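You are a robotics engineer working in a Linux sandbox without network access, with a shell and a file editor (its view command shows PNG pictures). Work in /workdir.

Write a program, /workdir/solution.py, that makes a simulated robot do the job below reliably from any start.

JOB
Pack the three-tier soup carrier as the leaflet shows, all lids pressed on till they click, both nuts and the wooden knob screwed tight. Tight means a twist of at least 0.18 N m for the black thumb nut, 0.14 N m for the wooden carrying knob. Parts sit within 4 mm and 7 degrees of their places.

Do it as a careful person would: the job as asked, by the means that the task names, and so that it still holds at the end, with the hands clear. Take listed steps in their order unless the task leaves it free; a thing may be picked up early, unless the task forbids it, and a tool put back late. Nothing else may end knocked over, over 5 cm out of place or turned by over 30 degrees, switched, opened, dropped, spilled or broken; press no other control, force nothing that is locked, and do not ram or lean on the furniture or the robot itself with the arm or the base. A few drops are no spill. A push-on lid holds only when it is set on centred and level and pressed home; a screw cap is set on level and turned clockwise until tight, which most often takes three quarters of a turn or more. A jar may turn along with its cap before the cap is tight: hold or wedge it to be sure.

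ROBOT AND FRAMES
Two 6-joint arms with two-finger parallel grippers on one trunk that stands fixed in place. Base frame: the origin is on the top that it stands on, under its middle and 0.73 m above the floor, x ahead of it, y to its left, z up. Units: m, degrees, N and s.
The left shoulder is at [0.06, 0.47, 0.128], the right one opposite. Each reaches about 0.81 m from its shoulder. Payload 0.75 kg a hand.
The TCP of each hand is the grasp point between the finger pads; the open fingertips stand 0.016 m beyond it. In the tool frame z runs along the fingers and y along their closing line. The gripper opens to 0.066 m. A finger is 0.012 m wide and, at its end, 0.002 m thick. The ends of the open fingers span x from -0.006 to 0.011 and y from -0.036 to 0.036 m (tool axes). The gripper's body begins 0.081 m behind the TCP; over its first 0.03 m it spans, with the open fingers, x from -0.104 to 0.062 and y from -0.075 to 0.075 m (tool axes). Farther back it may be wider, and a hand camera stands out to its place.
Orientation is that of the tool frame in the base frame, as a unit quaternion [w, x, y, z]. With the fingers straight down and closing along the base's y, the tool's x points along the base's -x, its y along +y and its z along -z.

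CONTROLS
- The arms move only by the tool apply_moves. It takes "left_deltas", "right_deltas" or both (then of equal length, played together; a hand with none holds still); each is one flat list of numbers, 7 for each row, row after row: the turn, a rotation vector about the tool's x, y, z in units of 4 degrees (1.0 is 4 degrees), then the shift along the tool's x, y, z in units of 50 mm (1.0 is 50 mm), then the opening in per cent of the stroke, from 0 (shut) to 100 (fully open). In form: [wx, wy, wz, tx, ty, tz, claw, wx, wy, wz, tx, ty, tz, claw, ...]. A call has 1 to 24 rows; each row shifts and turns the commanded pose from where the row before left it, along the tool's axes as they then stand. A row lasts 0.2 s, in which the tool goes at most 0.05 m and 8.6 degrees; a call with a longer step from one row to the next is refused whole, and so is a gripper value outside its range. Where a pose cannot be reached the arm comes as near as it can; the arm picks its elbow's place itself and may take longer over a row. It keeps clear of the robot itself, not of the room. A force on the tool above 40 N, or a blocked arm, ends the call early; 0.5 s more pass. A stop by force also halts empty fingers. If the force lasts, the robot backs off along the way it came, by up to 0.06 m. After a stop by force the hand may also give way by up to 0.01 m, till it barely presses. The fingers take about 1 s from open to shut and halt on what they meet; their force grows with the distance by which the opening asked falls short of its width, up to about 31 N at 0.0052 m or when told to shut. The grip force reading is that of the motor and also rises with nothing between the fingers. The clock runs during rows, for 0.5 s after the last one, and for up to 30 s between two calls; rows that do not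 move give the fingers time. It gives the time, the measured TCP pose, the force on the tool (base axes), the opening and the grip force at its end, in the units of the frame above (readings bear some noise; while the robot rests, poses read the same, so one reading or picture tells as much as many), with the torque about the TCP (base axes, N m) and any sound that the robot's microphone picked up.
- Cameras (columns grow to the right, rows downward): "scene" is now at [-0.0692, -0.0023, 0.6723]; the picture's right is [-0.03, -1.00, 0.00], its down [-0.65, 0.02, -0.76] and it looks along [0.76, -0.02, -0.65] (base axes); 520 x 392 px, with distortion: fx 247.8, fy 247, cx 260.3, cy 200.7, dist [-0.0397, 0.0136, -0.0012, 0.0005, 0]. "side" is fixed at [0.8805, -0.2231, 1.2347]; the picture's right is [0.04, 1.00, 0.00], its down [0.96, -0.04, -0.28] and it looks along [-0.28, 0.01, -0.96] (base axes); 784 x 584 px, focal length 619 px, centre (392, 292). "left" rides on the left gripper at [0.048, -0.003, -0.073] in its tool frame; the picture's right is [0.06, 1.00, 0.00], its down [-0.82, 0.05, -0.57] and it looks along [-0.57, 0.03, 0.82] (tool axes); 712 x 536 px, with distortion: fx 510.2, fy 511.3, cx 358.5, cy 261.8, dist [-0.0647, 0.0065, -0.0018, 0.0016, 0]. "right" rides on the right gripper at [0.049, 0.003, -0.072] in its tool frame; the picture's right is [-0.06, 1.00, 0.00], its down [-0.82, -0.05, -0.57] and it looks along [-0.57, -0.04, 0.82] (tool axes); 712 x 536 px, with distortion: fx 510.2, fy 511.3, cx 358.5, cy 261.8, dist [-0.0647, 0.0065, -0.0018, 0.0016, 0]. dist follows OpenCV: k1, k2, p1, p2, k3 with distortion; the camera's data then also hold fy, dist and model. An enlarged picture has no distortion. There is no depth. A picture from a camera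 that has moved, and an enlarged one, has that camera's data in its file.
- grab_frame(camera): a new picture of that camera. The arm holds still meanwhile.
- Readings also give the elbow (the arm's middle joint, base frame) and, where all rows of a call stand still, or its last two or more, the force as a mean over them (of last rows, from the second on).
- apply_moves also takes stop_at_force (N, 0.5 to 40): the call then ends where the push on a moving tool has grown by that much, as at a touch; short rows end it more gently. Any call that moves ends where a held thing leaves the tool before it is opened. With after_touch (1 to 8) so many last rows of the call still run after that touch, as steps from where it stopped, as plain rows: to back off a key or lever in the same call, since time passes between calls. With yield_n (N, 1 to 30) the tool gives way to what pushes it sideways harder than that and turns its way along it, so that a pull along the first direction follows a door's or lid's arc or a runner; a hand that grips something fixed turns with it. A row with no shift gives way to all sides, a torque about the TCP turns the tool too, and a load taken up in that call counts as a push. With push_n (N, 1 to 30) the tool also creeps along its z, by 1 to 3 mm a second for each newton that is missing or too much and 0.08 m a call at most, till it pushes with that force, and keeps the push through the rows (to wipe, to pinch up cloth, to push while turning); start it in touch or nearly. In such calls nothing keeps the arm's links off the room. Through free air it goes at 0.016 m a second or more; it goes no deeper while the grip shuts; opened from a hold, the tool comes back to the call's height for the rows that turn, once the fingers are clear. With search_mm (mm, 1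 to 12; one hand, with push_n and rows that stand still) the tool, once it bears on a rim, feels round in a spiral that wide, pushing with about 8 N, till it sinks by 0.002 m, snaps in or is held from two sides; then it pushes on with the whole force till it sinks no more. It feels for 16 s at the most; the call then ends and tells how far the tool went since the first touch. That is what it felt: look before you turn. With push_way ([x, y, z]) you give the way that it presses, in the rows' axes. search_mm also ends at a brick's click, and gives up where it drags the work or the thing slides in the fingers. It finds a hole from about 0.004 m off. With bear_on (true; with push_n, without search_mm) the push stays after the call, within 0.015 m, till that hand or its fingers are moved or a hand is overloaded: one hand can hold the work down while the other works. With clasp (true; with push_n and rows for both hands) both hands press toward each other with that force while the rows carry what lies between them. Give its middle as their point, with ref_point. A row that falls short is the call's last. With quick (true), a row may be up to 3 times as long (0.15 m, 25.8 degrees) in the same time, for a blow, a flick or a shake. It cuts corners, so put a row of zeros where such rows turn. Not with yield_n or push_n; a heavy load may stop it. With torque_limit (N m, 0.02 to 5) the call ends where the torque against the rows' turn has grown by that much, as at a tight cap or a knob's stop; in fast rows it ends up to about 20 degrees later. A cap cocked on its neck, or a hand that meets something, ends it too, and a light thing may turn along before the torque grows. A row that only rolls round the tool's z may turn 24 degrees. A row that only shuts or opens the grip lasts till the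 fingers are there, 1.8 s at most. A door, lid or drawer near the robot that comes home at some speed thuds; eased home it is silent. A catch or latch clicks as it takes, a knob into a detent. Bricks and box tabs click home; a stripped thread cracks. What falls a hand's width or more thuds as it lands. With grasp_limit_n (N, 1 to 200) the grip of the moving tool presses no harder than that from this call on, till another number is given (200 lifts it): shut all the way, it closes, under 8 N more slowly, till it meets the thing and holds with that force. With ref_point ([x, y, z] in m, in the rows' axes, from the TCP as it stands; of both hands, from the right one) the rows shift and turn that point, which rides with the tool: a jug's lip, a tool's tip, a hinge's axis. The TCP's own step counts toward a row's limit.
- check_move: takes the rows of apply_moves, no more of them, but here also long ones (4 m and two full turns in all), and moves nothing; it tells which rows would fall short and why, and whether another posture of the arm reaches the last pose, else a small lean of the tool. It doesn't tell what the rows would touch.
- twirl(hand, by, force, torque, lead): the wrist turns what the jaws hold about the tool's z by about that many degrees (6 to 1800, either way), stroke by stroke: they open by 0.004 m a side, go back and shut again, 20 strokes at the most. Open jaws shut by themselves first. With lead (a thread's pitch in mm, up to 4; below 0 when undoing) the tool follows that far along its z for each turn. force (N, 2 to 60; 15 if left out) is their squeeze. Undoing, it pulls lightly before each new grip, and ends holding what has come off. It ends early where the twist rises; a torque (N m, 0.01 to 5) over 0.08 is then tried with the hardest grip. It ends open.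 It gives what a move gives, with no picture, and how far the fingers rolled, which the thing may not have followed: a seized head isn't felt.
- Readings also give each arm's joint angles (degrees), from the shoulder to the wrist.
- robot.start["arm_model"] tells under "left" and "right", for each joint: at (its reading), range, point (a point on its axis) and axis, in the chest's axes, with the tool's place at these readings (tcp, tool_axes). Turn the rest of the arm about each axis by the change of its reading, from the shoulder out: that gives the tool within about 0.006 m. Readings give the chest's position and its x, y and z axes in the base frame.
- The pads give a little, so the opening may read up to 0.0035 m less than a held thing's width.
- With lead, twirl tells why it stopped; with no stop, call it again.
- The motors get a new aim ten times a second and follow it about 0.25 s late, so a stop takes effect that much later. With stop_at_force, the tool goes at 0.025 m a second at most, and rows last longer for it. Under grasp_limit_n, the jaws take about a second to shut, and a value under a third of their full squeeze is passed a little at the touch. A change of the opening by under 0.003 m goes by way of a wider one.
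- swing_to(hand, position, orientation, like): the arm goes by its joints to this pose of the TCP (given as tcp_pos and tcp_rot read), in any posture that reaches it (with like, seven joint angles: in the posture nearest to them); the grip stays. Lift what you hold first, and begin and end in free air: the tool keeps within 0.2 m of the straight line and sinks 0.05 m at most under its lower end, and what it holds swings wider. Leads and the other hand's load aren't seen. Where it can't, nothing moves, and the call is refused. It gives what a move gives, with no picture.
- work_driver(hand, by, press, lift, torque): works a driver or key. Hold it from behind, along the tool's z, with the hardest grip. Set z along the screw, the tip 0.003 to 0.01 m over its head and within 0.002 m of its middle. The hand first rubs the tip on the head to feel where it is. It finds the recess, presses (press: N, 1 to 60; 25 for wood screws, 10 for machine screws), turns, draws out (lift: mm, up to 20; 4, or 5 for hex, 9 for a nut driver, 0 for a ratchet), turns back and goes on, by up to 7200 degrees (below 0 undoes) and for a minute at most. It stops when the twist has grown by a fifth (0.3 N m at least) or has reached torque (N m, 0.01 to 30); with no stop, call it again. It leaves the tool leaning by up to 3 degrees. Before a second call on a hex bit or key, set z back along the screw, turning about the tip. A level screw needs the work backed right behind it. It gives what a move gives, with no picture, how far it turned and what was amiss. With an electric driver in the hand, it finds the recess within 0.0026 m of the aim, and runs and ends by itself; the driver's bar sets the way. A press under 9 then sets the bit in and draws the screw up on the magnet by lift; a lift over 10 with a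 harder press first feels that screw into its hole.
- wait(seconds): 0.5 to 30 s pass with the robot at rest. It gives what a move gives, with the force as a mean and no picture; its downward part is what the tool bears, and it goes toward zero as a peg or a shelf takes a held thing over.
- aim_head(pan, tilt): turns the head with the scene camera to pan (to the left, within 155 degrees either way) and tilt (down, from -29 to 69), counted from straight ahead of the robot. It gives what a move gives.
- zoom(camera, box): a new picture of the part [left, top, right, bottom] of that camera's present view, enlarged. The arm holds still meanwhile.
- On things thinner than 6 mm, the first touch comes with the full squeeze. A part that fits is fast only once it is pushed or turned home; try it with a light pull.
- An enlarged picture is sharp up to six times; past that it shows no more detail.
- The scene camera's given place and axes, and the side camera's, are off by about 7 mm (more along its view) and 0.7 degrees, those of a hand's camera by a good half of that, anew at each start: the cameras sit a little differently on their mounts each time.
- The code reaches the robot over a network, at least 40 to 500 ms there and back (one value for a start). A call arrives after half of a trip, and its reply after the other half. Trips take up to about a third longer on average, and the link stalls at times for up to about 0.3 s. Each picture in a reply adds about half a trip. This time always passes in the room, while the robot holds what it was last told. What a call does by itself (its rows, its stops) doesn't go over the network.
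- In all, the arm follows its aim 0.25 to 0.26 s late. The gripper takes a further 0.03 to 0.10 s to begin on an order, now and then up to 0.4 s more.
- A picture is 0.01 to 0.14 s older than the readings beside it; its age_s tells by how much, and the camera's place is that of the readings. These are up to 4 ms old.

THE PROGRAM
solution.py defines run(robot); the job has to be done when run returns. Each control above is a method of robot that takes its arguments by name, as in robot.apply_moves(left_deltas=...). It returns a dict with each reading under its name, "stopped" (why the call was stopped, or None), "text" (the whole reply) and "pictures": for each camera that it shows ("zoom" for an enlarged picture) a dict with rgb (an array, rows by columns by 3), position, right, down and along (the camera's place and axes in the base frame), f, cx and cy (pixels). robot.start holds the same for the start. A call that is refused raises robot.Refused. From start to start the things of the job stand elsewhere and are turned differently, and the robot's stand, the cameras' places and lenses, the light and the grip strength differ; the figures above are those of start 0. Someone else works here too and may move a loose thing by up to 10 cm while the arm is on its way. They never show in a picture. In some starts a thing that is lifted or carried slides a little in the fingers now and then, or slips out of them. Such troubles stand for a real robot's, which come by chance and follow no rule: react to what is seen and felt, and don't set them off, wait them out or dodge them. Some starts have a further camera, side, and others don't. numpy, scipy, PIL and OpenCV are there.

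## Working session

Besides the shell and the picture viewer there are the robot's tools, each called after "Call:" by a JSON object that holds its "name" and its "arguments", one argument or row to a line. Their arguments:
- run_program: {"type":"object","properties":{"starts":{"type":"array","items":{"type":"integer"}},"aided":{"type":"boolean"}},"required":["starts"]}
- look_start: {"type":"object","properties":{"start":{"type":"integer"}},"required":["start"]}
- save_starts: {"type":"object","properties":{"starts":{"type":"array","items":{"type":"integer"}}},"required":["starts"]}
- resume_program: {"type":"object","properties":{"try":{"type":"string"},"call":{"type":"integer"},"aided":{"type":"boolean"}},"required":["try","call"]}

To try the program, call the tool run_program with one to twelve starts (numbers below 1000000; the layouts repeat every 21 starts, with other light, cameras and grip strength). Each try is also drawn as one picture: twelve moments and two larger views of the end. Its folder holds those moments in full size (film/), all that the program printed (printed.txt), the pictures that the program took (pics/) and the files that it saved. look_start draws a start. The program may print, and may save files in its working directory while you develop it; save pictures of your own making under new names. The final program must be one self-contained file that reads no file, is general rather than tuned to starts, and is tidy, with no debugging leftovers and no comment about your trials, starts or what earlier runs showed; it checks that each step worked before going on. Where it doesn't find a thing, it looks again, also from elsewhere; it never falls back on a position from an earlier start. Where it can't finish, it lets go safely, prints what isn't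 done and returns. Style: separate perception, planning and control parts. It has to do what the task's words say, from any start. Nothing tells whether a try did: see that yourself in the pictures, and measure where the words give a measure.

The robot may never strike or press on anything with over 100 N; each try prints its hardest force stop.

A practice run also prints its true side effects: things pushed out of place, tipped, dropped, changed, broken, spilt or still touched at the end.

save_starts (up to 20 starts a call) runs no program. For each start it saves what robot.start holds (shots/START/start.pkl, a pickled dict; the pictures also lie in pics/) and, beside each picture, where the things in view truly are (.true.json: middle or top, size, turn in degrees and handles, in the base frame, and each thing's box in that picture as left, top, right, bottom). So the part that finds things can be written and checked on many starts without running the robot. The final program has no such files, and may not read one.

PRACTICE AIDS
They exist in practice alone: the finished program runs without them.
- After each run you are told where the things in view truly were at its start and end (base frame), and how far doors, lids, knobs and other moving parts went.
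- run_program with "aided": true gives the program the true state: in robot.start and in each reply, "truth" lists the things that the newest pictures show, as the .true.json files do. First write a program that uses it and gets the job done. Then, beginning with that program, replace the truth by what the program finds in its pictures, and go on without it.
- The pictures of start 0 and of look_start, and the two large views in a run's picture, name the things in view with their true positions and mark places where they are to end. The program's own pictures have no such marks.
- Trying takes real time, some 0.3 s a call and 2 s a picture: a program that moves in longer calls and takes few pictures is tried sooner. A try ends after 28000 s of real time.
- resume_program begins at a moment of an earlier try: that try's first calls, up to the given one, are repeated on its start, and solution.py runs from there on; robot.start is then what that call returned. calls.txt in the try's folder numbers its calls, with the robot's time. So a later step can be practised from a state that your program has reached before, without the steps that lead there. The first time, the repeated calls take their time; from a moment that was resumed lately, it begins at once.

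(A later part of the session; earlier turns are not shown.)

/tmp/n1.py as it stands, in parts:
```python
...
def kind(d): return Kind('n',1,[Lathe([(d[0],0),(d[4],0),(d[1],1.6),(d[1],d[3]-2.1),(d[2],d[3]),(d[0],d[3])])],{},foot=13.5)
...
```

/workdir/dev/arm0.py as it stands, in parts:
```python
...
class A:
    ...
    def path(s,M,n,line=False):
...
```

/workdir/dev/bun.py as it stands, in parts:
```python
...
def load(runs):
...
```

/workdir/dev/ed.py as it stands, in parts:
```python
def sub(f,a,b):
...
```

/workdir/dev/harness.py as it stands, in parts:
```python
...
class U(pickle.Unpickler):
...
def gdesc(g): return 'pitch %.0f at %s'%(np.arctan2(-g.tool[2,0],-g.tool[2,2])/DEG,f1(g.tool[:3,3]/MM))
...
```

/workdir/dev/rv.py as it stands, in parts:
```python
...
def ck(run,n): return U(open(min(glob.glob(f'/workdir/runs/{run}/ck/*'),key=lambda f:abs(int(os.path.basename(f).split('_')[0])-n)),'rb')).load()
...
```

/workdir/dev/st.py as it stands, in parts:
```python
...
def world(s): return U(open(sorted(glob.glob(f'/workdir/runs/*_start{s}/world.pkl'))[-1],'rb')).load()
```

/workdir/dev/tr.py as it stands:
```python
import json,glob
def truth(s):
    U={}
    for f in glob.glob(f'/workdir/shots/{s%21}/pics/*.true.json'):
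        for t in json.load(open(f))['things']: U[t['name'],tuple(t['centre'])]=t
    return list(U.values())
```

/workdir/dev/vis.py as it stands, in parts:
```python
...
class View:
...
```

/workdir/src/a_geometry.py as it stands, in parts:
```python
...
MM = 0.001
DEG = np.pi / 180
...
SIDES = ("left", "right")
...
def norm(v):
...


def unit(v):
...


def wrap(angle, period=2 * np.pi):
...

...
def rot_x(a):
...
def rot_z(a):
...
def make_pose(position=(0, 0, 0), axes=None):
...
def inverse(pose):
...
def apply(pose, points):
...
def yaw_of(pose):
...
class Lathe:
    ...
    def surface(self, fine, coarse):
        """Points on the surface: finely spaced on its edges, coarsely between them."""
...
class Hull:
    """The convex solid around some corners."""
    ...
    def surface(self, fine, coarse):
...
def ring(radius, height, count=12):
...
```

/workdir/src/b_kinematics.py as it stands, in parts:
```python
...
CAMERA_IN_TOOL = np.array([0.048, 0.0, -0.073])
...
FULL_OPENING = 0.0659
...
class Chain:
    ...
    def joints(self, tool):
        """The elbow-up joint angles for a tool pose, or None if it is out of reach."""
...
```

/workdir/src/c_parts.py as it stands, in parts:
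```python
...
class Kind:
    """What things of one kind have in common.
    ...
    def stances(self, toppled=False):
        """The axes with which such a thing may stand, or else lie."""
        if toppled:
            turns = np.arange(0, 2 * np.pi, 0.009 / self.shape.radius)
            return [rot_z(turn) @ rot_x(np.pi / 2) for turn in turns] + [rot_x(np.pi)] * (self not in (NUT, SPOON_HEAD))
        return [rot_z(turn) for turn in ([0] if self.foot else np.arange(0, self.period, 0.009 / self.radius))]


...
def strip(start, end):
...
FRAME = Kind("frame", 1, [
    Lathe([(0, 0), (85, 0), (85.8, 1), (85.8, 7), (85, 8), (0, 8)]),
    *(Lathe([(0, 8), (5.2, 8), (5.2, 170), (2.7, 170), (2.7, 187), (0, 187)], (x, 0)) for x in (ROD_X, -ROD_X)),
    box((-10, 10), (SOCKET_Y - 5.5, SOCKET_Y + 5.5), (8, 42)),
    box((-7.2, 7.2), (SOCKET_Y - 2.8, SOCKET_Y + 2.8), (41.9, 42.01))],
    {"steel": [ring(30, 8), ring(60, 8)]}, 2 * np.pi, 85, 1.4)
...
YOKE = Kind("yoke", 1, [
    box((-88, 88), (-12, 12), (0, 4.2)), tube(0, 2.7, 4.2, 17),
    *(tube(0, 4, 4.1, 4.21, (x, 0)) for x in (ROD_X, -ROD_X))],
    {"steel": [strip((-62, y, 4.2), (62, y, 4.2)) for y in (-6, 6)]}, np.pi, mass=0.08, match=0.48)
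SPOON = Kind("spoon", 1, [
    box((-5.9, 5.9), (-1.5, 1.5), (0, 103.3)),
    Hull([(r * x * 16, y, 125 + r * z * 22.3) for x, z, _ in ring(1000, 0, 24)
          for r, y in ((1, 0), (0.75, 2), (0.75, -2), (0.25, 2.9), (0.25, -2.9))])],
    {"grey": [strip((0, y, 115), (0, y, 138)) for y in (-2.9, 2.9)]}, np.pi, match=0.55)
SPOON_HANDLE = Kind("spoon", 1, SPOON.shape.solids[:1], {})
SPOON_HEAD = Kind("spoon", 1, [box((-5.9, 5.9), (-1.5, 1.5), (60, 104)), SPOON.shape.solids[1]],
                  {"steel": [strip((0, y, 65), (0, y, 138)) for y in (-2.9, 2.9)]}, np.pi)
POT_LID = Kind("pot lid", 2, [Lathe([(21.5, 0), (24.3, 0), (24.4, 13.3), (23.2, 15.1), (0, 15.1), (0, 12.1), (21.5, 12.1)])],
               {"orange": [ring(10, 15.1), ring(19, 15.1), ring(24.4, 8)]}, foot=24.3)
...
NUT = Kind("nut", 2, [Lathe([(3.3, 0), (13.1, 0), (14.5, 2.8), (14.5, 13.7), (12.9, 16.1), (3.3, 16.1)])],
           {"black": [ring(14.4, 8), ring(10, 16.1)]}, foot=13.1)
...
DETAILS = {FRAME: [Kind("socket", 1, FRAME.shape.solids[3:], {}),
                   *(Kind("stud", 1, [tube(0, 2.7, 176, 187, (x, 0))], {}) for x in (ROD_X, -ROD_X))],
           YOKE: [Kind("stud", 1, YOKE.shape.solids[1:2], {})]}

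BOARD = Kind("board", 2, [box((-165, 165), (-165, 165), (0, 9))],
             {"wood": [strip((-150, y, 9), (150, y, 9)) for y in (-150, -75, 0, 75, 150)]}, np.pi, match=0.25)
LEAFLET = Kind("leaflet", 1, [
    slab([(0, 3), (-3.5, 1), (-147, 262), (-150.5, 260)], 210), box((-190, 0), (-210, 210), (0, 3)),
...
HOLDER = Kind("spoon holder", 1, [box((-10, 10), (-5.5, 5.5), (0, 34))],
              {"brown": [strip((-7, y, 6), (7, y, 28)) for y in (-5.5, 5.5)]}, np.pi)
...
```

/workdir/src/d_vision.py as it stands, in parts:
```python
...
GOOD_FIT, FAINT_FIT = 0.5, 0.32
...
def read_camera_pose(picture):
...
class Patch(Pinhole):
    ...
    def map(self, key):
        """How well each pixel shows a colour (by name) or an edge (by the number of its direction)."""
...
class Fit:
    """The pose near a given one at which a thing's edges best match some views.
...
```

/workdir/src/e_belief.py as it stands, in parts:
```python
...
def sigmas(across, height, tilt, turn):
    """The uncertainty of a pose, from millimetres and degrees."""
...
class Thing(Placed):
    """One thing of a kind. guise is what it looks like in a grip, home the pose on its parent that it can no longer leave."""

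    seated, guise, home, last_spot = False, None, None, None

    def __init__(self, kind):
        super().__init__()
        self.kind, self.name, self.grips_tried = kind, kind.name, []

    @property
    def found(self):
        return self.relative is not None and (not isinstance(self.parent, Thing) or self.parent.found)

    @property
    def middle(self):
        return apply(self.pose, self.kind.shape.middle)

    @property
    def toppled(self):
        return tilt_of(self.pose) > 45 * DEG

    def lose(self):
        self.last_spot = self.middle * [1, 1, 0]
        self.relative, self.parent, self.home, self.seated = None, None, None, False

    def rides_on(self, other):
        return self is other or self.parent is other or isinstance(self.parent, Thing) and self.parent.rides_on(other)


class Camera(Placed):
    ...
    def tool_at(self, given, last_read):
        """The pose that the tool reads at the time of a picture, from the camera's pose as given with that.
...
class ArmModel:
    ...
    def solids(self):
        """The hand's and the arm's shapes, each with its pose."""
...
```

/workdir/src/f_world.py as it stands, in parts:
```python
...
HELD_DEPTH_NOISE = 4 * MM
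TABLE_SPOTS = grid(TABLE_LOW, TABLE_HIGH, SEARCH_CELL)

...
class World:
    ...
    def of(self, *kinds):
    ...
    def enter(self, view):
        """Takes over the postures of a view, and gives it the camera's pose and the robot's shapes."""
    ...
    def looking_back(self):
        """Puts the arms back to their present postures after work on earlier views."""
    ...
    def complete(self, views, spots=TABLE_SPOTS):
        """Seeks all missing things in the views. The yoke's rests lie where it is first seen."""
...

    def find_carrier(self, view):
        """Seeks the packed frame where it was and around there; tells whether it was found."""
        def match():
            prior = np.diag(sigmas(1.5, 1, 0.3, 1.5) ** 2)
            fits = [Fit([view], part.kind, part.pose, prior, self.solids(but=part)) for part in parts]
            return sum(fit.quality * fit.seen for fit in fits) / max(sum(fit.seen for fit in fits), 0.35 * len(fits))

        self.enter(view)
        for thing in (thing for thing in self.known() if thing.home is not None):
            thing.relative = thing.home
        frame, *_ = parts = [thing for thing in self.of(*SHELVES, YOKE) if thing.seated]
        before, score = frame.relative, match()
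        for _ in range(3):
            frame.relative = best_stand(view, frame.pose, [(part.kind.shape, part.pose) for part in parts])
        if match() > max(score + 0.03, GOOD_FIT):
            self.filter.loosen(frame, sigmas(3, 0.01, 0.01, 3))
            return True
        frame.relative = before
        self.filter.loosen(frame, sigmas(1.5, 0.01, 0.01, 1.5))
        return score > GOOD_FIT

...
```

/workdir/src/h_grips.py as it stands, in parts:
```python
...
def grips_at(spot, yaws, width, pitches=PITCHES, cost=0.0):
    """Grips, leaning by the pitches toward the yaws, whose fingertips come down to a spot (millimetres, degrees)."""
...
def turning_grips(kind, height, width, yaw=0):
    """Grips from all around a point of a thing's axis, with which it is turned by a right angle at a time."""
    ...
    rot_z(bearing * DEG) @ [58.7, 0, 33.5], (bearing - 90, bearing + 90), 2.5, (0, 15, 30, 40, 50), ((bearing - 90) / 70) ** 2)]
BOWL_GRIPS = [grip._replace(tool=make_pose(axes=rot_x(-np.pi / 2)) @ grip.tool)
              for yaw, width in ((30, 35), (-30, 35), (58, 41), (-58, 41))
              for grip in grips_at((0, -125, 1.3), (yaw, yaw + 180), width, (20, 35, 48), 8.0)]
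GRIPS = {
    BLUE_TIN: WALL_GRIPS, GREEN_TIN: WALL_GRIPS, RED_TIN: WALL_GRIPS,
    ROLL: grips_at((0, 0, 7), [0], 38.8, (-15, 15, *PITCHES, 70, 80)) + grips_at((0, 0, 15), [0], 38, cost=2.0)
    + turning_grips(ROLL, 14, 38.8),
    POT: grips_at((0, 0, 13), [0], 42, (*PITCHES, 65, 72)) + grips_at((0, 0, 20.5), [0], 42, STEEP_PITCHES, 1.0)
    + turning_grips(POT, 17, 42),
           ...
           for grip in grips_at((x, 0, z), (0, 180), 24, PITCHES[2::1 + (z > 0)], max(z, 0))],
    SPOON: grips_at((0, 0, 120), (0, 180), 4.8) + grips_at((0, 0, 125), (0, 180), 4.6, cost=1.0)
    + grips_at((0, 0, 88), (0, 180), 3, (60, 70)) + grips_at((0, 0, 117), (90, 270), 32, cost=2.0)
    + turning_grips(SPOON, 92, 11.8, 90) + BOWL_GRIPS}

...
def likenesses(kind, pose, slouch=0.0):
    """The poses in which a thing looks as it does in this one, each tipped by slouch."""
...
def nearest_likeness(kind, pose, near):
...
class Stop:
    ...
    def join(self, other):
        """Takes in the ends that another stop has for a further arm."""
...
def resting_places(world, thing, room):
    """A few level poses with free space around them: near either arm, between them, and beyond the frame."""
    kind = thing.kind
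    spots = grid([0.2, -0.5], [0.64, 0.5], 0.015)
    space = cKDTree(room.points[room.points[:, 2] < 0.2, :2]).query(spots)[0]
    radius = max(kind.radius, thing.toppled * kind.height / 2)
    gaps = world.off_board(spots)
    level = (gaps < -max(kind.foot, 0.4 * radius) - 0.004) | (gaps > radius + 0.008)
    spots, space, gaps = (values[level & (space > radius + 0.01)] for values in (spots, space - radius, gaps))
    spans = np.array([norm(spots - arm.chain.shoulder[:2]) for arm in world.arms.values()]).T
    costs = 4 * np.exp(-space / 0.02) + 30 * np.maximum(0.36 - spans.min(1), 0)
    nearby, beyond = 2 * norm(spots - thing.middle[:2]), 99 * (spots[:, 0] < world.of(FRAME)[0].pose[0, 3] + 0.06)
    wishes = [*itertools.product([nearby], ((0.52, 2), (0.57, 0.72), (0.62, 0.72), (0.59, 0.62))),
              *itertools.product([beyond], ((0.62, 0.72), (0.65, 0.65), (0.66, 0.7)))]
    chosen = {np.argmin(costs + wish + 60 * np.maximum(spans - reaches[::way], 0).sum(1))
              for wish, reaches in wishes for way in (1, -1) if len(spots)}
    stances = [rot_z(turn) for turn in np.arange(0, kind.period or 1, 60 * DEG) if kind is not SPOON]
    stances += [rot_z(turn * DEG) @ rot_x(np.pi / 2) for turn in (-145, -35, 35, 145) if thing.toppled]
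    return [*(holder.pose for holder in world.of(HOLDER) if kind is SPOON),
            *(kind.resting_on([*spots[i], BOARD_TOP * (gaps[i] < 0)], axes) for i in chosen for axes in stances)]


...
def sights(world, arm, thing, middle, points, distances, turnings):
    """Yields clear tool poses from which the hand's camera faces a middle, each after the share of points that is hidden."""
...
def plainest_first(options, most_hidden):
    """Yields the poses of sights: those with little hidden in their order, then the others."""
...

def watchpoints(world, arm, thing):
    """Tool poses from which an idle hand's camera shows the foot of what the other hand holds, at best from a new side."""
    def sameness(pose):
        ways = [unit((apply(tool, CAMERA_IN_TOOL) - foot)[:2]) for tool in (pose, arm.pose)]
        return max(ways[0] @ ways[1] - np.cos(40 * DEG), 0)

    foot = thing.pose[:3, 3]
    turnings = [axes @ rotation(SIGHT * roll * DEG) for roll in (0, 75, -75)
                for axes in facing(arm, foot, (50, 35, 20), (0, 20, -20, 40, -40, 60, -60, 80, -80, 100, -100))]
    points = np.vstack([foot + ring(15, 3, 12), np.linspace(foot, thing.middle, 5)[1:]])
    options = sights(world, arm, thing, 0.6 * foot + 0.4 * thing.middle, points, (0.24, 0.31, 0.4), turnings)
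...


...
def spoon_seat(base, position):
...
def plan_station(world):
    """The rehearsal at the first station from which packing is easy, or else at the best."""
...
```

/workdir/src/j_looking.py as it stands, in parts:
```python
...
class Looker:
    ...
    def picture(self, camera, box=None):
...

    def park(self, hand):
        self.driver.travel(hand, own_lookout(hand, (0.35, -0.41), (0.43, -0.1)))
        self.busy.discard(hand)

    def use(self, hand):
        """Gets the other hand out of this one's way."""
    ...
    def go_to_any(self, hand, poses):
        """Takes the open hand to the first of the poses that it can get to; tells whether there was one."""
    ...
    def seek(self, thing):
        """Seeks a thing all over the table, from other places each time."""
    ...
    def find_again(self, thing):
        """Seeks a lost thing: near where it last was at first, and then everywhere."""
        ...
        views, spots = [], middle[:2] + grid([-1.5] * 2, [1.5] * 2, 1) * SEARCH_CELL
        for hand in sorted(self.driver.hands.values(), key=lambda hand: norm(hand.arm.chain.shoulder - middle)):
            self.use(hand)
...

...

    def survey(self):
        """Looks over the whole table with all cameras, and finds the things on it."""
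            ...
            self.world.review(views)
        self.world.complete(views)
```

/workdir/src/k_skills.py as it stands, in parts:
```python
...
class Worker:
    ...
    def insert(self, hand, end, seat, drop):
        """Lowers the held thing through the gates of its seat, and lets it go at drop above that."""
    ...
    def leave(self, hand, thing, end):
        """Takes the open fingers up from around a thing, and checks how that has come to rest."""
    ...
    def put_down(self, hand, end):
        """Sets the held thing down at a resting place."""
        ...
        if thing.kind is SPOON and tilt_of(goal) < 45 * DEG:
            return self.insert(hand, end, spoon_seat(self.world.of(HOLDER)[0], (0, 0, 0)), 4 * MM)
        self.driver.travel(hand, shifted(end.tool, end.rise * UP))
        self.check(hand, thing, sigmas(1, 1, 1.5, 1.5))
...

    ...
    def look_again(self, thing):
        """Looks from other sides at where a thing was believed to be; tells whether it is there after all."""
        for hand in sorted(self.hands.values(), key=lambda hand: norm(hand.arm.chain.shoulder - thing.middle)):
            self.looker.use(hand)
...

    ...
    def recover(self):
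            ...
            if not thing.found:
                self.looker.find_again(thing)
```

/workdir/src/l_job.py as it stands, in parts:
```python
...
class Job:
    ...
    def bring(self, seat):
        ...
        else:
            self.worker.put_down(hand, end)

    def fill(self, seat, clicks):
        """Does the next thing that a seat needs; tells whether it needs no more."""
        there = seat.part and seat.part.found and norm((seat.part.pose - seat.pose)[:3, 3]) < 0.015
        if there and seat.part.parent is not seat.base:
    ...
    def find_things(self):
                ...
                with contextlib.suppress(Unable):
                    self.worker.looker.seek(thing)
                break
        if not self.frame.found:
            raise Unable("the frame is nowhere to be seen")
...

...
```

View /tmp/m.png

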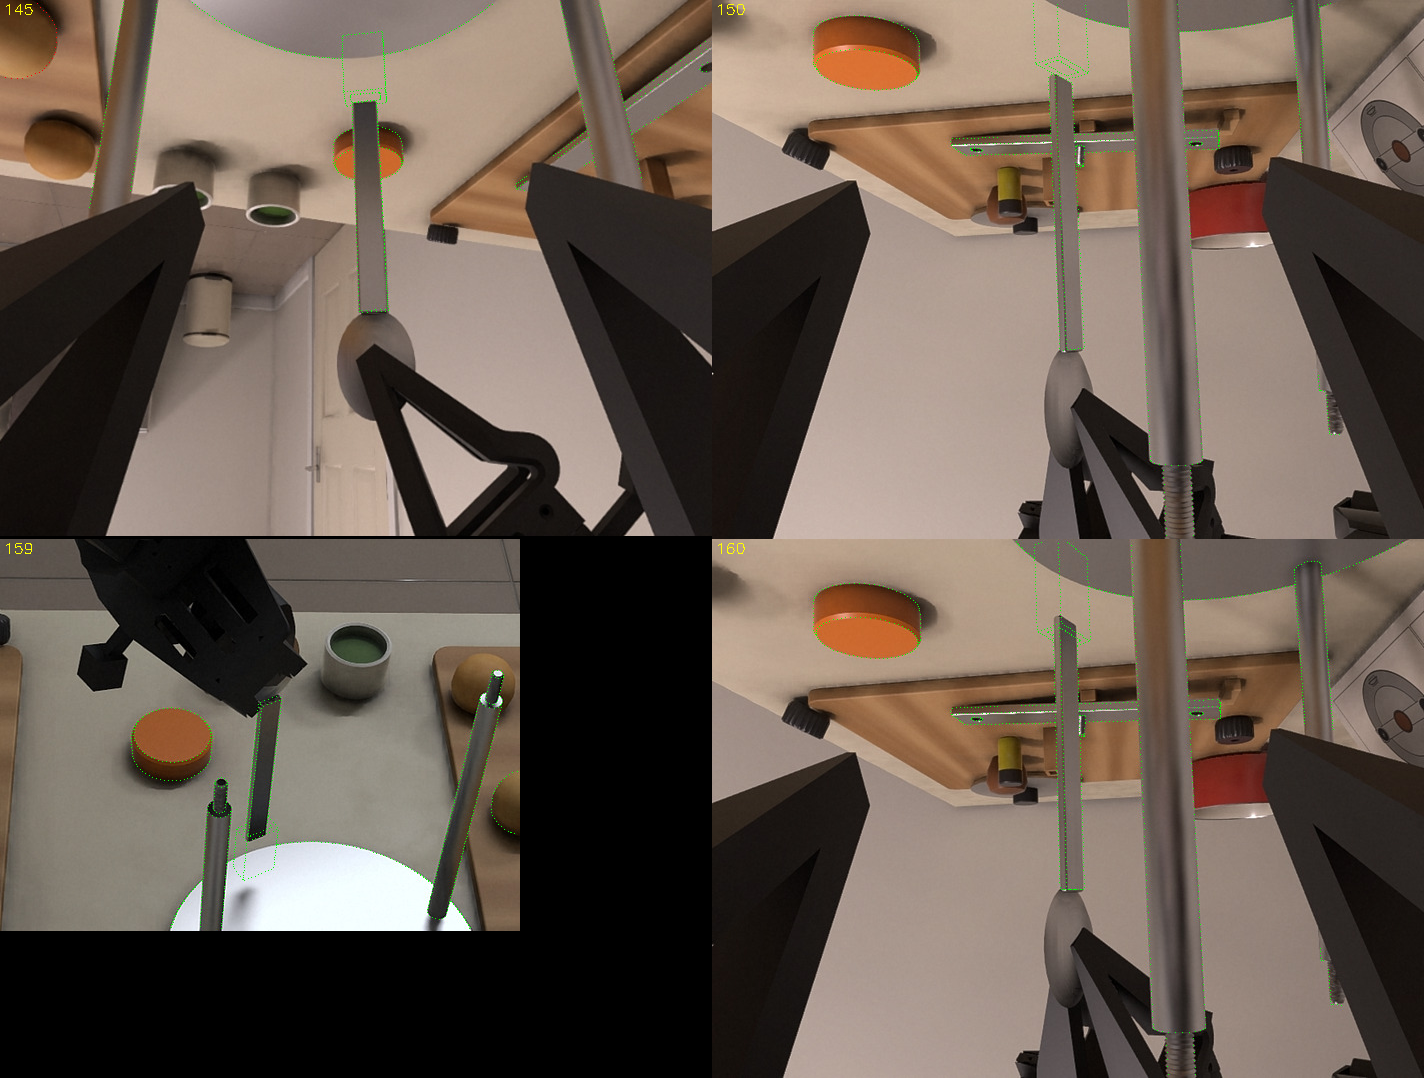

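```bash
cd /workdir; cat dev/leanexp.py | head -30; cat > /tmp/a.py <<'E'
from rv import *
from tr import truth
n=0
for f in sorted(glob.glob('/workdir/runs/*/world.pkl')):
    run=f.split('/')[-2];s=int(run.split('start')[1])
    if int(run[:3])<29: continue
    try: W=U(open(f,'rb')).load()
    except Exception as e: continue
    t=[x for x in truth(s) if 'frame' in x['name']][0]
    fr=W.of(FRAME)[0]
    if not fr.found: continue
    d=wrap(yaw_of(fr.pose)-t['yaw']*DEG,2*np.pi)/DEG;n+=1
    if abs(d)>8 or s%21 in (4,13,20): print(run,s%21,t['yaw'],'err %.0f'%d)
print(n)
E
./py /tmp/a.py
```

```text
"""short try: the spoon into its socket again and again, with and without leaning it"""
from harness import *
lean=Worker.lean_on_rim
def truth(tag):
    r=S.robot.grab_frame(camera='scene');T={t['name']:t for t in (r['truth']['things'] if isinstance(r['truth'],dict) else r['truth'])}
    f,s=T.get('carrier frame'),T.get('carrier spoon')
    if f and s: print(tag,np.round((np.subtract(s['centre'],f['centre'])@rot_z(f['yaw']*DEG))[:2]/MM+[0,73.7],1),'tilt',s['tilt'],s['centre'][2])
def run_(job):
    W=job.world;w=job.worker
    job.persist(job.find_things);job.set_up()
    sp=W.of(SPOON)[0];seat=spoon_seat(job.frame,(0,SOCKET_Y,8))
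    for on in (1,0,1,0,1):
        Worker.lean_on_rim=lean if on else lambda s,h,seat:seat.pose
        sp.grips_tried=[];job.persist(lambda:job.bring(seat) or True);mark(job,'spoon');truth('lean' if on else 'plain')
    S.robot.wait(seconds=30);S.robot.wait(seconds=30);truth('later')
Job.run=run_
029_start13 13 -92.0 err 0
029_start20 20 -77.0 err 1
029_start4 4 -84.0 err 0
034_start25 4 -84.0 err 0
034_start34 13 -92.0 err 0
036_start41 20 -77.0 err 0
037_start55 13 -92.0 err 0
039_start46 4 -84.0 err 0
040_start41 20 -77.0 err 0
040_start46 4 -84.0 err 0
040_start55 13 -92.0 err 0
041_start62 20 -77.0 err 1
043_start139 13 -92.0 err 180
044_start13 13 -92.0 err 0
84
```

```bash
cd /workdir; cat > /tmp/e.py <<'E'
from ed import *
sub('c','''            return [rot_z(turn) @ rot_x(np.pi / 2) for turn in turns] + [rot_x(np.pi)] * (self not in (NUT, SPOON_HEAD))
''','''            sides = [rot_x(np.pi / 2), rot_x(-np.pi / 2)][:1 + (self is SPOON_HEAD)]
            return [rot_z(turn) @ side for turn in turns for side in sides] + [rot_x(np.pi)] * (self not in (NUT, SPOON_HEAD))
''')
sub('c','''    Hull([(r * x * 16, y, 125 + r * z * 22.3) for x, z, _ in ring(1000, 0, 24)
          for r, y in ((1, 0), (0.75, 2), (0.75, -2), (0.25, 2.9), (0.25, -2.9))])],
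    {"grey": [strip((0, y, 115), (0, y, 138)) for y in (-2.9, 2.9)]}, np.pi, match=0.55)
''','''    Hull([(r * x * 16, y, 125 + r * z * 22.3) for x, z, _ in ring(1000, 0, 24)
          for r, y in ((1, -1.4), (0.75, 1.9), (0.4, 3.8), (0.15, 4.4))])],
    {"grey": [strip((0, y, 115), (0, y, 138)) for y in (-1.5, 4.4)]}, 2 * np.pi, match=0.55)
''')
sub('c','''for y in (-2.9, 2.9)]}, np.pi)
POT_LID''','''for y in (-1.5, 4.4)]}, 2 * np.pi)
POT_LID''')
sub('c','''           YOKE: [Kind("stud", 1, YOKE.shape.solids[1:2], {})]}
''','''           YOKE: [Kind("stud", 1, YOKE.shape.solids[1:2], {})]}
# The details that tell which way round a thing is that looks much the same after half a turn.
TELLTALES = {FRAME: DETAILS[FRAME][0], SPOON: SPOON_HEAD}
HALF_TURN = make_pose(axes=rot_z(np.pi))
''')
sub('e','''    """One thing of a kind. guise is what it looks like in a grip, home the pose on its parent that it can no longer leave."""

    seated, guise, home, last_spot = False, None, None, None
''','''    """One thing of a kind.

    guise: what it looks like in a grip. home: the pose on its parent that it can no longer leave.
    facing: how plainly pictures have shown which way round it is.
    """

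    seated, guise, home, last_spot, facing = False, None, None, None, 0.0
''')
sub('e','''self.relative, self.parent, self.home, self.seated = None, None, None, False''','''self.relative, self.parent, self.home, self.seated, self.facing = None, None, None, False, 0.0''')
sub('f','''    def find_carrier(self, view):''','''    def unfaced(self):
        """The upright things of which it is not yet plain which way round they are."""
        return [thing for thing in self.of(*TELLTALES) if thing.found and not thing.toppled and thing.facing < PLAIN_FACING]

    def weigh_facing(self, thing, views):
        """Adds what the views show of which way round a thing is, and turns it half round if more speaks for that."""
        prior = np.diag(sigmas(1.5, 1, 1.2, 3) ** 2)
        with self.looking_back():
            for view, (sign, pose) in itertools.product(views, ((1, thing.pose), (-1, thing.pose @ HALF_TURN))):
                self.enter(view)
                fit = Fit([view], TELLTALES[thing.kind], pose, prior, self.solids(but=thing))
                thing.facing += sign * (fit.quality - FAINT_FIT) * fit.seen
        if thing.facing < 0:
            thing.facing, thing.relative = -thing.facing, thing.relative @ HALF_TURN

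    def find_carrier(self, view):''')
sub('f','''TABLE_SPOTS = grid''','''PLAIN_FACING = 0.4
TABLE_SPOTS = grid''')
E
./py /tmp/e.py; grep -n "FAINT_FIT =\|FAINT_FIT,\|GOOD_FIT," src/*.py; ls runs/04[3-5]*/pics | grep -c png; cat > /tmp/a.py <<'E'
from rv import *
def views(run,W,n):
    out=[]
    for f in sorted(glob.glob(f'/workdir/runs/{run}/pics/*.png'))[:n]:
        p=json.load(open(f[:-3]+'json'));p['rgb']=cv2.imread(f)[...,::-1];cam=f[:-4].split('_')[-1];cam='scene' if cam=='zoom' else cam
        if cam=='side' or int(os.path.basename(f)[:3])<5: continue
        c=W.cameras[cam];a=c.parent;po={}
        if a: po={cam:(a.chain.joints(c.tool_at(read_camera_pose(p),(read_camera_pose(p)@inverse(c.read_mount))[:3,3])),FULL_OPENING)}
        out.append(View(p,c,po))
    return out
for run in sys.argv[1:]:
    W=ck(run,0).world;vs=views(run,W,28)
    for t in W.of(FRAME,SPOON):
        ev=[];r=t.relative;t0=time.time()
        for v in vs:
            t.facing=10;W.weigh_facing(t,[v]);ev.append(t.facing-10)
        print(run,t.name,'%.0f'%(yaw_of(t.pose)/DEG),'sum %.2f'%sum(ev),' '.join(v.camera.name[0]+'%.2f'%e for v,e in zip(vs,ev) if e),'%.1fs'%(time.time()-t0))
E
./py /tmp/a.py 044_start0 044_start13 $(cd runs; for d in 043*; do [ -d $d/pics ] && echo $d; done)
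```

```text
src/d_vision.py:20:GOOD_FIT, FAINT_FIT = 0.5, 0.32
111
044_start0 frame 89 sum 3.88 l0.43 s0.60 s0.69 s0.10 l0.51 l0.56 l0.18 r0.63 r0.17 0.1s
044_start0 spoon 88 sum 0.46 l0.05 s-0.01 s0.04 l0.24 l0.05 l0.08 l-0.00 l0.00 0.2s
044_start13 frame -92 sum 3.77 l0.36 r0.52 s0.72 s0.30 l0.55 l0.42 l0.37 l0.08 r0.44 0.1s
044_start13 spoon 90 sum 0.40 l0.02 s-0.00 s0.04 s0.05 s0.05 l0.08 l0.14 l0.10 l0.00 l-0.09 0.2s
```

```bash
cd /workdir; cat > /tmp/e.py <<'E'
from ed import *
sub('h','''BOWL_GRIPS = [grip._replace(tool=make_pose(axes=rot_x(-np.pi / 2)) @ grip.tool)
              for yaw, width in ((30, 35), (-30, 35), (58, 41), (-58, 41))
              for grip in grips_at((0, -125, 1.3), (yaw, yaw + 180), width, (20, 35, 48), 8.0)]
''','''BOWL_GRIPS = [grip._replace(tool=make_pose([0, 1.5 * MM, 0], rot_z(turn) @ rot_x(-np.pi / 2)) @ grip.tool)
              for turn in (0, np.pi) for yaw, width in ((30, 35), (-30, 35), (58, 41), (-58, 41))
              for grip in grips_at((0, -125, 1.3), (yaw, yaw + 180), width, (20, 35, 48), 8.0)]
''')
sub('h','''    SPOON: grips_at((0, 0, 120), (0, 180), 4.8) + grips_at((0, 0, 125), (0, 180), 4.6, cost=1.0)
    + grips_at((0, 0, 88), (0, 180), 3, (60, 70)) + grips_at((0, 0, 117), (90, 270), 32, cost=2.0)
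    + turning_grips(SPOON, 92, 11.8, 90) + BOWL_GRIPS}''','''    SPOON: grips_at((0, 1.4, 120), (0, 180), 4.8) + grips_at((0, 1.4, 125), (0, 180), 4.6, cost=1.0)
    + grips_at((0, 0, 88), (0, 180), 3, (60, 70)) + grips_at((0, -1, 117), (90, 270), 32, cost=2.0)
    + turning_grips(SPOON, 92, 11.8, 90) + turning_grips(SPOON, 92, 11.8, 270) + BOWL_GRIPS}''')
sub('h','''    stances += [rot_z(turn * DEG) @ rot_x(np.pi / 2) for turn in (-145, -35, 35, 145) if thing.toppled]
    return [*(holder.pose for holder in world.of(HOLDER) if kind is SPOON),''','''    side = rot_x(np.copysign(np.pi / 2, thing.pose[2, 1]))
    stances += [rot_z(turn * DEG) @ side for turn in (-145, -35, 35, 145) if thing.toppled]
    return [*(pose for holder in world.of(HOLDER) if kind is SPOON for pose in likenesses(HOLDER, holder.pose)),''')
sub('h','''def watchpoints(world, arm, thing):''','''def profiles(world, arm, thing):
    """Tool poses from which the hand's camera shows which way round a thing is, at best along its x."""
    def askance(pose):
        return max(abs(unit(middle - apply(pose, CAMERA_IN_TOOL)) @ thing.pose[:3, 1]) - 0.35, 0)

    points = np.vstack([apply(pose, TELLTALES[thing.kind].surface[::5]) for pose in (thing.pose, thing.pose @ HALF_TURN)])
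    middle = points.mean(0)
    distances = np.array([1, 1.3, 1.7]) * (0.09 + 2 * norm(points - middle).max())
    options = sights(world, arm, thing, middle, points, distances, facing(arm, middle, (35, 50, 20), (0, 25, -25, 50, -50)))
    return plainest_first(((hidden + askance(pose), pose) for hidden, pose in options), 0.1)


def watchpoints(world, arm, thing):''')
sub('j','''    def survey(self):''','''    def make_out_facings(self, views=()):
        """Makes out which way round the frame and the spoon are: from the views, and then from their sides."""
        for thing in self.world.unfaced():
            self.world.weigh_facing(thing, views)
            for hand in self.nearest_hands(thing.middle):
                poses = profiles(self.world, hand.arm, thing)
                for _ in range(3):
                    if thing.facing < PLAIN_FACING:
                        self.use(hand)
                        if self.go_to_any(hand, poses):
                            self.world.weigh_facing(thing, [self.picture(self.world.cameras[hand.side])])

    def survey(self):''')
sub('j','''        self.world.complete(views)
''','''        self.world.complete(views)
        self.make_out_facings(views)
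''')
sub('j','''        for hand in sorted(self.driver.hands.values(), key=lambda hand: norm(hand.arm.chain.shoulder - middle)):''','''        for hand in self.nearest_hands(middle):''')
sub('j','''    def park(self, hand):''','''    def nearest_hands(self, spot):
        return sorted(self.driver.hands.values(), key=lambda hand: norm(hand.arm.chain.shoulder - spot))

    def park(self, hand):''')
sub('k','''        for hand in sorted(self.hands.values(), key=lambda hand: norm(hand.arm.chain.shoulder - thing.middle)):''','''        for hand in self.looker.nearest_hands(thing.middle):''')
sub('k','''                self.looker.find_again(thing)
''','''                self.looker.find_again(thing)
        self.looker.make_out_facings()
''')
sub('k','''            return self.insert(hand, end, spoon_seat(self.world.of(HOLDER)[0], (0, 0, 0)), 4 * MM)
''','''            holder = self.world.of(HOLDER)[0]
            holder.relative = nearest_likeness(HOLDER, holder.pose, goal)
            return self.insert(hand, end, spoon_seat(holder, (0, 0, 0)), 4 * MM)
''')
sub('l','''            self.worker.put_down(hand, end)

''','''            self.worker.put_down(hand, end)
        if thing.kind is SPOON:
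            self.worker.looker.make_out_facings()

''')
sub('l','''                    self.worker.looker.seek(thing)
''','''                    self.worker.looker.seek(thing)
                self.worker.looker.make_out_facings()
''')
E
./py /tmp/e.py; cat > /tmp/a.py <<'E'
from rv import *
def world(s):
    f=max((f for f in glob.glob('/workdir/runs/*/world.pkl') if int(f.split('/')[-2].split('start')[1])%21==s and '043' not in f))
    W=U(open(f,'rb')).load();sp=W.of(SPOON)[0]
    if yaw_of(sp.pose)<0: sp.relative=sp.relative@HALF_TURN
    return W
if __name__=='__main__':
  for s in map(int,sys.argv[1:]):
    W=world(s);t0=time.time();info={}
    pt=h_grips.passing_trouble
    def p2(w,t,a,b):
        if t.kind is SPOON:
            i=np.argmin(a.costs+b.costs);n=len(GRIPS[SPOON]);g=GRIPS[SPOON][i%n]
            info['s']='%s %s w%.0f take %.1f leave %.1f drop %.0f'%(SIDES[i//n],gdesc(g),g.width/MM,a.costs[i],b.costs[i],list(b.poses.values())[i//n][2,3]/MM-8)
        return pt(w,t,a,b)
    h_grips.passing_trouble=p2
    R=h_grips.Rehearsal
    def R2(w,st):
        r=R(w,st);r.info=info['s'];print('  ',s,st[:2,3]/MM,'%.0f'%(yaw_of(st)/DEG),'cost %.1f max %.1f carry %.1f'%(r.cost,max(r.troubles),r.troubles[0]),r.info) if os.environ.get('V') else 0;return r
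    h_grips.Rehearsal=R2
    r=plan_station(W);h_grips.Rehearsal=R;h_grips.passing_trouble=pt
    print(s,'BEST',r.station[:2,3]/MM,'%.0f'%(yaw_of(r.station)/DEG),'cost %.1f max %.1f'%(r.cost,max(r.troubles)),r.info,'%.0fs'%(time.time()-t0),flush=True)
E
cp /tmp/a.py dev/stn4.py; (V=1 ./py dev/stn4.py 13 2 6 > /tmp/o1 2>&1 &  V=1 ./py dev/stn4.py 4 20 10 > /tmp/o2 2>&1; wait); cat /tmp/o1 /tmp/o2
```

```text
   13 [394.2 -97.0] -62 cost 50.5 max inf carry 0.6 left pitch -20 at [4.6 1.4 135.0] w5 take 0.5 leave inf drop 19
   13 [394.2 -97.0] -37 cost 50.5 max inf carry 0.7 left pitch -20 at [4.6 1.4 135.0] w5 take 0.5 leave inf drop 25
   13 [394.2 -97.0] -92 cost 50.4 max inf carry 0.6 left pitch -20 at [4.6 1.4 135.0] w5 take 0.5 leave inf drop 12
   13 [394.2 -97.0] -122 cost 71.2 max inf carry 0.7 left pitch -20 at [4.6 1.4 135.0] w5 take 0.5 leave inf drop 12
   13 [394.2 -97.0] -147 cost 71.1 max inf carry 0.9 left pitch -20 at [4.6 1.4 135.0] w5 take 0.5 leave inf drop 12
   13 [394.2 -16.4] -147 cost 52.1 max inf carry 0.6 left pitch 10 at [-0.6 1.4 141.9] w5 take 0.7 leave 2.2 drop 12
   13 [394.2 -16.4] -122 cost 18.2 max 9.3 carry 0.6 left pitch 0 at [0.0 1.0 132.5] w32 take 1.7 leave 1.6 drop 12
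   13 [394.2 -16.4] -92 cost 12.6 max 5.8 carry 0.6 left pitch 10 at [0.6 1.4 141.9] w5 take 2.6 leave 2.0 drop 12
   13 [394.2 -16.4] -62 cost 53.0 max inf carry 0.6 left pitch -20 at [4.6 1.4 135.0] w5 take 0.5 leave inf drop 12
   13 [394.2 -16.4] -37 cost 51.2 max inf carry 0.6 left pitch -20 at [4.6 1.4 135.0] w5 take 0.5 leave inf drop 12
13 BEST [394.2 -16.4] -92 cost 12.6 max 5.8 left pitch 10 at [0.6 1.4 141.9] w5 take 2.6 leave 2.0 drop 12 189s
   2 [382.2 -37.3] 140 cost 8.0 max 2.9 carry 0.9 left pitch 20 at [0.9 1.4 142.7] w5 take 0.7 leave 2.0 drop 12
2 BEST [382.2 -37.3] 140 cost 8.0 max 2.9 left pitch 20 at [0.9 1.4 142.7] w5 take 0.7 leave 2.0 drop 12 19s
   6 [370.3 -28.4] -33 cost 10.2 max 7.2 carry 0.6 left pitch 38 at [-3.3 1.4 137.9] w5 take 2.4 leave 4.8 drop 19
   6 [370.3 -28.4] -3 cost 9.8 max 5.9 carry 0.6 left pitch 38 at [0.0 2.3 134.9] w32 take 1.4 leave 4.5 drop 19
   6 [364.3  55.2] 27 cost 8.2 max 3.8 carry 0.8 left pitch 20 at [0.0 -0.1 134.7] w32 take 1.2 leave 2.6 drop 12
6 BEST [364.3  55.2] 27 cost 8.2 max 3.8 left pitch 20 at [0.0 -0.1 134.7] w32 take 1.2 leave 2.6 drop 12 46s
   4 [373.3 -94.0] -54 cost 50.3 max inf carry 0.8 left pitch -20 at [4.6 1.4 135.0] w5 take 0.4 leave inf drop 19
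   4 [373.3 -94.0] -84 cost 50.4 max inf carry 0.8 left pitch -20 at [4.6 1.4 135.0] w5 take 0.4 leave inf drop 12
   4 [373.3 -94.0] -29 cost 50.3 max inf carry 1.2 left pitch -20 at [4.6 1.4 135.0] w5 take 0.4 leave inf drop 25
   4 [373.3 -94.0] -114 cost 50.5 max inf carry 0.8 left pitch -20 at [4.6 1.4 135.0] w5 take 0.4 leave inf drop 12
   4 [373.3 -94.0] -139 cost 51.3 max inf carry 0.8 left pitch 10 at [0.0 -0.4 133.9] w32 take 4.8 leave 4.0 drop 12
   4 [376.3 -16.4] -139 cost 50.9 max inf carry 0.8 left pitch 10 at [-0.6 1.4 141.9] w5 take 0.7 leave 2.2 drop 12
   4 [376.3 -16.4] -84 cost 9.0 max 4.2 carry 0.7 left pitch 10 at [0.6 1.4 141.9] w5 take 2.2 leave 2.0 drop 12
4 BEST [376.3 -16.4] -84 cost 9.0 max 4.2 left pitch 10 at [0.6 1.4 141.9] w5 take 2.2 leave 2.0 drop 12 136s
   20 [412.1 -40.3] -46 cost 50.9 max inf carry 0.6 left pitch -20 at [4.6 1.4 135.0] w5 take 0.5 leave inf drop 12
   20 [412.1 -40.3] -76 cost 50.9 max inf carry 0.6 left pitch -20 at [4.6 1.4 135.0] w5 take 0.5 leave inf drop 12
   20 [412.1 -40.3] -21 cost 50.8 max inf carry 0.8 left pitch -20 at [4.6 1.4 135.0] w5 take 0.5 leave inf drop 25
   20 [412.1 -40.3] -106 cost 16.9 max 13.6 carry 0.6 left pitch 10 at [0.6 1.4 136.9] w5 take 3.8 leave 9.8 drop 12
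   20 [412.1 -40.3] -131 cost 52.8 max inf carry 0.7 left pitch 10 at [0.6 1.4 136.9] w5 take 3.8 leave 9.1 drop 12
   20 [421.1  37.3] -131 cost 52.6 max inf carry 0.8 left pitch 10 at [-0.6 1.4 141.9] w5 take 0.9 leave 2.1 drop 12
   20 [421.1  37.3] -76 cost 16.4 max 6.8 carry 0.6 left pitch 0 at [-0.0 -3.0 132.5] w32 take 1.8 leave 2.6 drop 12
   20 [421.1  37.3] -106 cost 14.9 max 6.4 carry 0.6 left pitch 10 at [-0.6 1.4 141.9] w5 take 0.9 leave 2.4 drop 12
   20 [421.1  37.3] -46 cost 53.5 max inf carry 0.7 left pitch 10 at [0.6 1.4 136.9] w5 take 3.8 leave 9.2 drop 12
   20 [421.1  37.3] -21 cost 19.8 max 10.0 carry 0.8 left pitch 30 at [0.0 1.3 135.0] w32 take 1.2 leave 4.9 drop 12
20 BEST [421.1  37.3] -106 cost 14.9 max 6.4 left pitch 10 at [-0.6 1.4 141.9] w5 take 0.9 leave 2.4 drop 12 222s
   10 [415.1 -82.1] -35 cost 53.2 max inf carry 0.9 left pitch -20 at [4.6 1.4 135.0] w5 take 0.6 leave inf drop 25
   10 [415.1 -82.1] -5 cost 72.0 max inf carry 0.9 left pitch -20 at [4.6 1.4 135.0] w5 take 0.6 leave inf drop 25
   10 [415.1 -82.1] -60 cost 71.3 max inf carry 0.8 left pitch -20 at [4.6 1.4 135.0] w5 take 0.6 leave inf drop 12
   10 [415.1 -82.1] 25 cost 52.4 max inf carry 0.9 left pitch 50 at [0.0 3.8 134.0] w32 take 1.6 leave 9.1 drop 25
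   10 [415.1 -82.1] 50 cost 71.7 max inf carry 2.9 left pitch -20 at [4.6 1.4 135.0] w5 take 0.6 leave inf drop 25
   10 [406.2 -16.4] 25 cost 52.2 max inf carry 1.0 left pitch 38 at [0.0 2.3 134.9] w32 take 1.3 leave 4.4 drop 19
   10 [406.2 -16.4] -5 cost 15.0 max 6.0 carry 0.8 left pitch 38 at [0.0 2.3 134.9] w32 take 1.3 leave 4.7 drop 19
   10 [406.2 -16.4] 50 cost 53.1 max inf carry 1.9 left pitch 38 at [0.0 2.3 134.9] w32 take 1.3 leave 4.4 drop 19
   10 [406.2 -16.4] -35 cost 51.7 max inf carry 0.8 left pitch -20 at [4.6 1.4 135.0] w5 take 0.6 leave inf drop 12
   10 [406.2 -16.4] -60 cost 51.4 max inf carry 0.8 left pitch -20 at [4.6 1.4 135.0] w5 take 0.6 leave inf drop 12
10 BEST [406.2 -16.4] -5 cost 15.0 max 6.0 left pitch 38 at [0.0 2.3 134.9] w32 take 1.3 leave 4.7 drop 19 175s
```

```bash
cd /workdir; grep -H "MOVE spoon" runs/0[34]*/log.txt | grep -v "^runs/043" | sed -E 's/runs\/([0-9]+)_start([0-9]+)\/log.txt:[0-9]+ [0-9]+s MOVE spoon/\1 \2/' | awk '{l=$2%21; if (l==2||l==4||l==6||l==10||l==13||l==20|| $7=="[0.0" || $7=="[-0.0") print "L"l, $0}' | cut -c1-150
```

```text
L4 034 25 left pitch 45 at [-4.2 0.0 147.5] cost 0.3/5.7 [492.2 177.4 9.2] tilt 1 -> [317.7 -139.9 12.2] SEAT
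L2 036 23 left pitch 20 at [-0.9 0.0 147.7] cost 0.2/3.4 [488.8 232.3 9.3] tilt 1 -> [423.2 16.3 12.0] SEAT
L6 036 27 left pitch 38 at [-3.3 0.0 147.9] cost 0.2/4.6 [488.0 246.3 9.3] tilt 1 -> [337.1 -97.4 12.2] SEAT
L10 036 31 left pitch 30 at [2.3 -0.0 148.0] cost 0.2/3.9 [545.1 179.0 9.0] tilt 1 -> [364.3 -82.1 11.9] SEAT
L10 036 31 left pitch 30 at [-2.3 0.0 148.0] cost 0.2/3.9 [546.5 180.0 9.0] tilt 3 -> [364.3 -82.1 11.9] SEAT
L10 036 31 right pitch 20 at [0.0 0.9 134.7] cost 0.3/3.5 [363.8 -77.2 7.8] tilt 0 -> [364.4 -82.0 11.8] SEAT
L20 036 41 left pitch 30 at [2.3 -0.0 148.0] cost 0.2/3.9 [540.5 230.6 9.6] tilt 2 -> [353.9 -99.3 12.1] SEAT
L16 037 37 left pitch 20 at [-0.0 -0.9 134.7] cost 0.1/3.7 [494.5 238.1 9.1] tilt 1 -> [388.9 29.2 11.7] SEAT
L2 037 44 left pitch 20 at [-0.9 0.0 147.7] cost 0.2/3.1 [491.3 237.4 9.2] tilt 1 -> [429.8 21.6 12.1] SEAT
L6 037 48 left pitch 38 at [3.3 -0.0 147.9] cost 0.3/5.0 [487.4 246.8 9.2] tilt 1 -> [337.9 -99.1 12.1] SEAT
L13 037 55 left pitch 38 at [-3.3 0.0 147.9] cost 0.2/4.4 [495.4 179.9 9.1] tilt 1 -> [327.6 -130.8 12.3] SEAT
L4 039 46 left pitch 38 at [3.3 -0.0 147.9] cost 0.3/4.9 [487.3 180.6 9.3] tilt 1 -> [313.2 -139.7 12.3] SEAT
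L16 039 58 left pitch 20 at [-0.0 -0.9 134.7] cost 0.7/4.2 [500.9 220.8 4.7] tilt 16 -> [392.8 30.6 11.8] SEAT
L6 039 69 left pitch 38 at [-3.3 0.0 147.9] cost 0.3/5.3 [483.0 250.8 9.3] tilt 1 -> [341.3 -97.9 12.3] SEAT
L6 039 69 left pitch 38 at [3.3 -0.0 147.9] cost 0.3/5.3 [483.5 251.4 9.0] tilt 1 -> [341.3 -97.9 12.3] SEAT
L20 040 41 left pitch 20 at [-0.9 0.0 141.7] cost 0.3/3.8 [540.0 230.3 9.2] tilt 1 -> [335.9 -65.1 12.2] SEAT
L20 040 41 left pitch 20 at [-0.9 0.0 147.7] cost 2.6/5.0 [335.7 -66.3 9.1] tilt 0 -> [540.0 230.1 13.1] SEAT
L20 040 41 left pitch 20 at [-0.9 0.0 136.7] cost 0.3/5.2 [539.3 230.8 10.7] tilt 0 -> [335.8 -65.2 12.3] SEAT
L20 040 41 left pitch 20 at [-0.9 0.0 147.7] cost 1.4/5.2 [336.7 -65.5 9.4] tilt 0 -> [540.5 230.0 13.0] SEAT
L20 040 41 left pitch 20 at [-0.9 0.0 147.7] cost 0.3/3.1 [540.3 230.6 8.9] tilt 2 -> [335.9 -65.2 12.3] SEAT
L4 040 46 left pitch 38 at [3.3 -0.0 147.9] cost 0.3/4.3 [487.1 180.7 9.2] tilt 1 -> [313.8 -138.5 12.2] SEAT
L4 040 46 left pitch 45 at [-4.2 0.0 147.5] cost 1.8/4.5 [313.9 -139.5 8.9] tilt 2 -> [487.7 180.8 13.1] SEAT
L4 040 46 left pitch 38 at [-3.3 0.0 141.9] cost 0.3/5.3 [487.7 181.4 10.1] tilt 2 -> [313.8 -138.5 12.2] SEAT
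L4 040 46 left pitch 38 at [-3.3 0.0 147.9] cost 2.3/4.7 [313.2 -139.4 9.4] tilt 1 -> [488.1 180.8 13.1] SEAT
L4 040 46 left pitch 38 at [-3.3 0.0 136.9] cost 0.3/6.2 [488.1 181.5 8.4] tilt 1 -> [313.8 -138.6 20.2] SEAT
L13 040 55 left pitch 38 at [-3.3 0.0 141.9] cost 0.2/5.1 [494.9 179.4 9.3] tilt 1 -> [330.1 -133.6 12.2] SEAT
L13 040 55 left pitch 38 at [-3.3 0.0 147.9] cost 2.5/4.9 [329.1 -134.9 9.1] tilt 1 -> [495.1 179.4 13.1] SEAT
L13 040 55 left pitch 38 at [-3.3 0.0 136.9] cost 0.3/6.0 [495.6 179.7 9.3] tilt 1 -> [330.1 -133.6 20.1] SEAT
L13 040 55 left pitch 38 at [-3.3 0.0 147.9] cost 2.9/6.8 [329.4 -135.2 8.9] tilt 1 -> [495.5 179.4 13.1] SEAT
L13 040 55 left pitch 38 at [-3.3 0.0 147.9] cost 0.3/3.8 [495.7 180.7 8.6] tilt 2 -> [330.1 -133.6 12.1] SEAT
L13 040 55 left pitch 38 at [3.3 -0.0 147.9] cost 0.3/3.8 [496.1 181.3 8.6] tilt 2 -> [330.1 -133.6 12.1] SEAT
L6 040 69 left pitch 38 at [3.3 -0.0 136.9] cost 0.3/6.4 [483.2 250.9 9.3] tilt 1 -> [331.2 -91.7 20.2] SEAT
L6 040 69 left pitch 45 at [-4.2 0.0 147.5] cost 3.4/6.0 [330.4 -91.4 9.0] tilt 1 -> [483.6 251.1 13.1] SEAT
L6 040 69 left pitch 38 at [-3.3 0.0 147.9] cost 0.3/4.3 [483.0 251.5 8.9] tilt 2 -> [331.2 -91.6 12.4] SEAT
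L6 040 69 left pitch 45 at [-4.2 0.0 147.5] cost 3.5/7.7 [330.6 -90.7 8.7] tilt 1 -> [483.8 251.1 13.0] SEAT
L6 040 69 left pitch 38 at [-3.3 0.0 141.9] cost 0.3/5.5 [483.0 251.5 8.8] tilt 1 -> [331.3 -91.7 12.4] SEAT
L6 040 69 left pitch 38 at [3.3 -0.0 141.9] cost 0.3/5.5 [483.0 252.2 8.6] tilt 1 -> [331.3 -91.7 12.5] SEAT
L6 040 69 left pitch 38 at [-3.3 0.0 141.9] cost 0.3/6.1 [483.9 251.7 9.5] tilt 0 -> [331.0 -91.7 12.5] SEAT
L10 040 73 left pitch 30 at [-2.3 0.0 137.0] cost 0.3/5.5 [542.8 180.7 9.3] tilt 1 -> [361.7 -78.9 20.3] SEAT
L10 040 73 left pitch 30 at [2.3 -0.0 137.0] cost 0.3/5.6 [542.9 180.5 9.0] tilt 1 -> [361.9 -78.7 20.2] SEAT
L10 040 73 left pitch 38 at [-3.3 0.0 147.9] cost 0.9/3.4 [361.5 -77.9 8.3] tilt 2 -> [543.1 180.8 12.9] SEAT
L10 040 73 left pitch 30 at [-2.3 0.0 148.0] cost 0.3/3.5 [542.7 181.1 9.3] tilt 1 -> [362.0 -78.7 12.1] SEAT
L10 040 73 left pitch 38 at [-3.3 0.0 147.9] cost 1.1/3.6 [361.7 -78.1 9.4] tilt 2 -> [543.1 180.8 12.9] SEAT
L10 040 73 left pitch 30 at [-2.3 0.0 142.0] cost 0.3/4.6 [543.4 182.3 8.4] tilt 2 -> [362.0 -78.7 12.2] SEAT
L14 041 119 left pitch 10 at [0.0 0.6 133.9] cost 0.1/4.6 [499.0 273.0 9.5] tilt 2 -> [416.2 135.4 20.2] SEAT
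L2 041 86 left pitch 20 at [-0.9 0.0 137.7] cost 0.2/3.6 [492.4 234.8 9.4] tilt 1 -> [428.7 27.3 19.8] SEAT
L6 041 90 left pitch 20 at [-0.0 -0.9 134.7] cost 0.2/6.4 [483.8 254.9 9.6] tilt 1 -> [399.1 -9.2 20.0] SEAT
L10 041 94 left pitch 20 at [-0.9 0.0 137.7] cost 0.4/4.2 [541.4 183.6 9.0] tilt 1 -> [344.2 -56.7 19.9] SEAT
```

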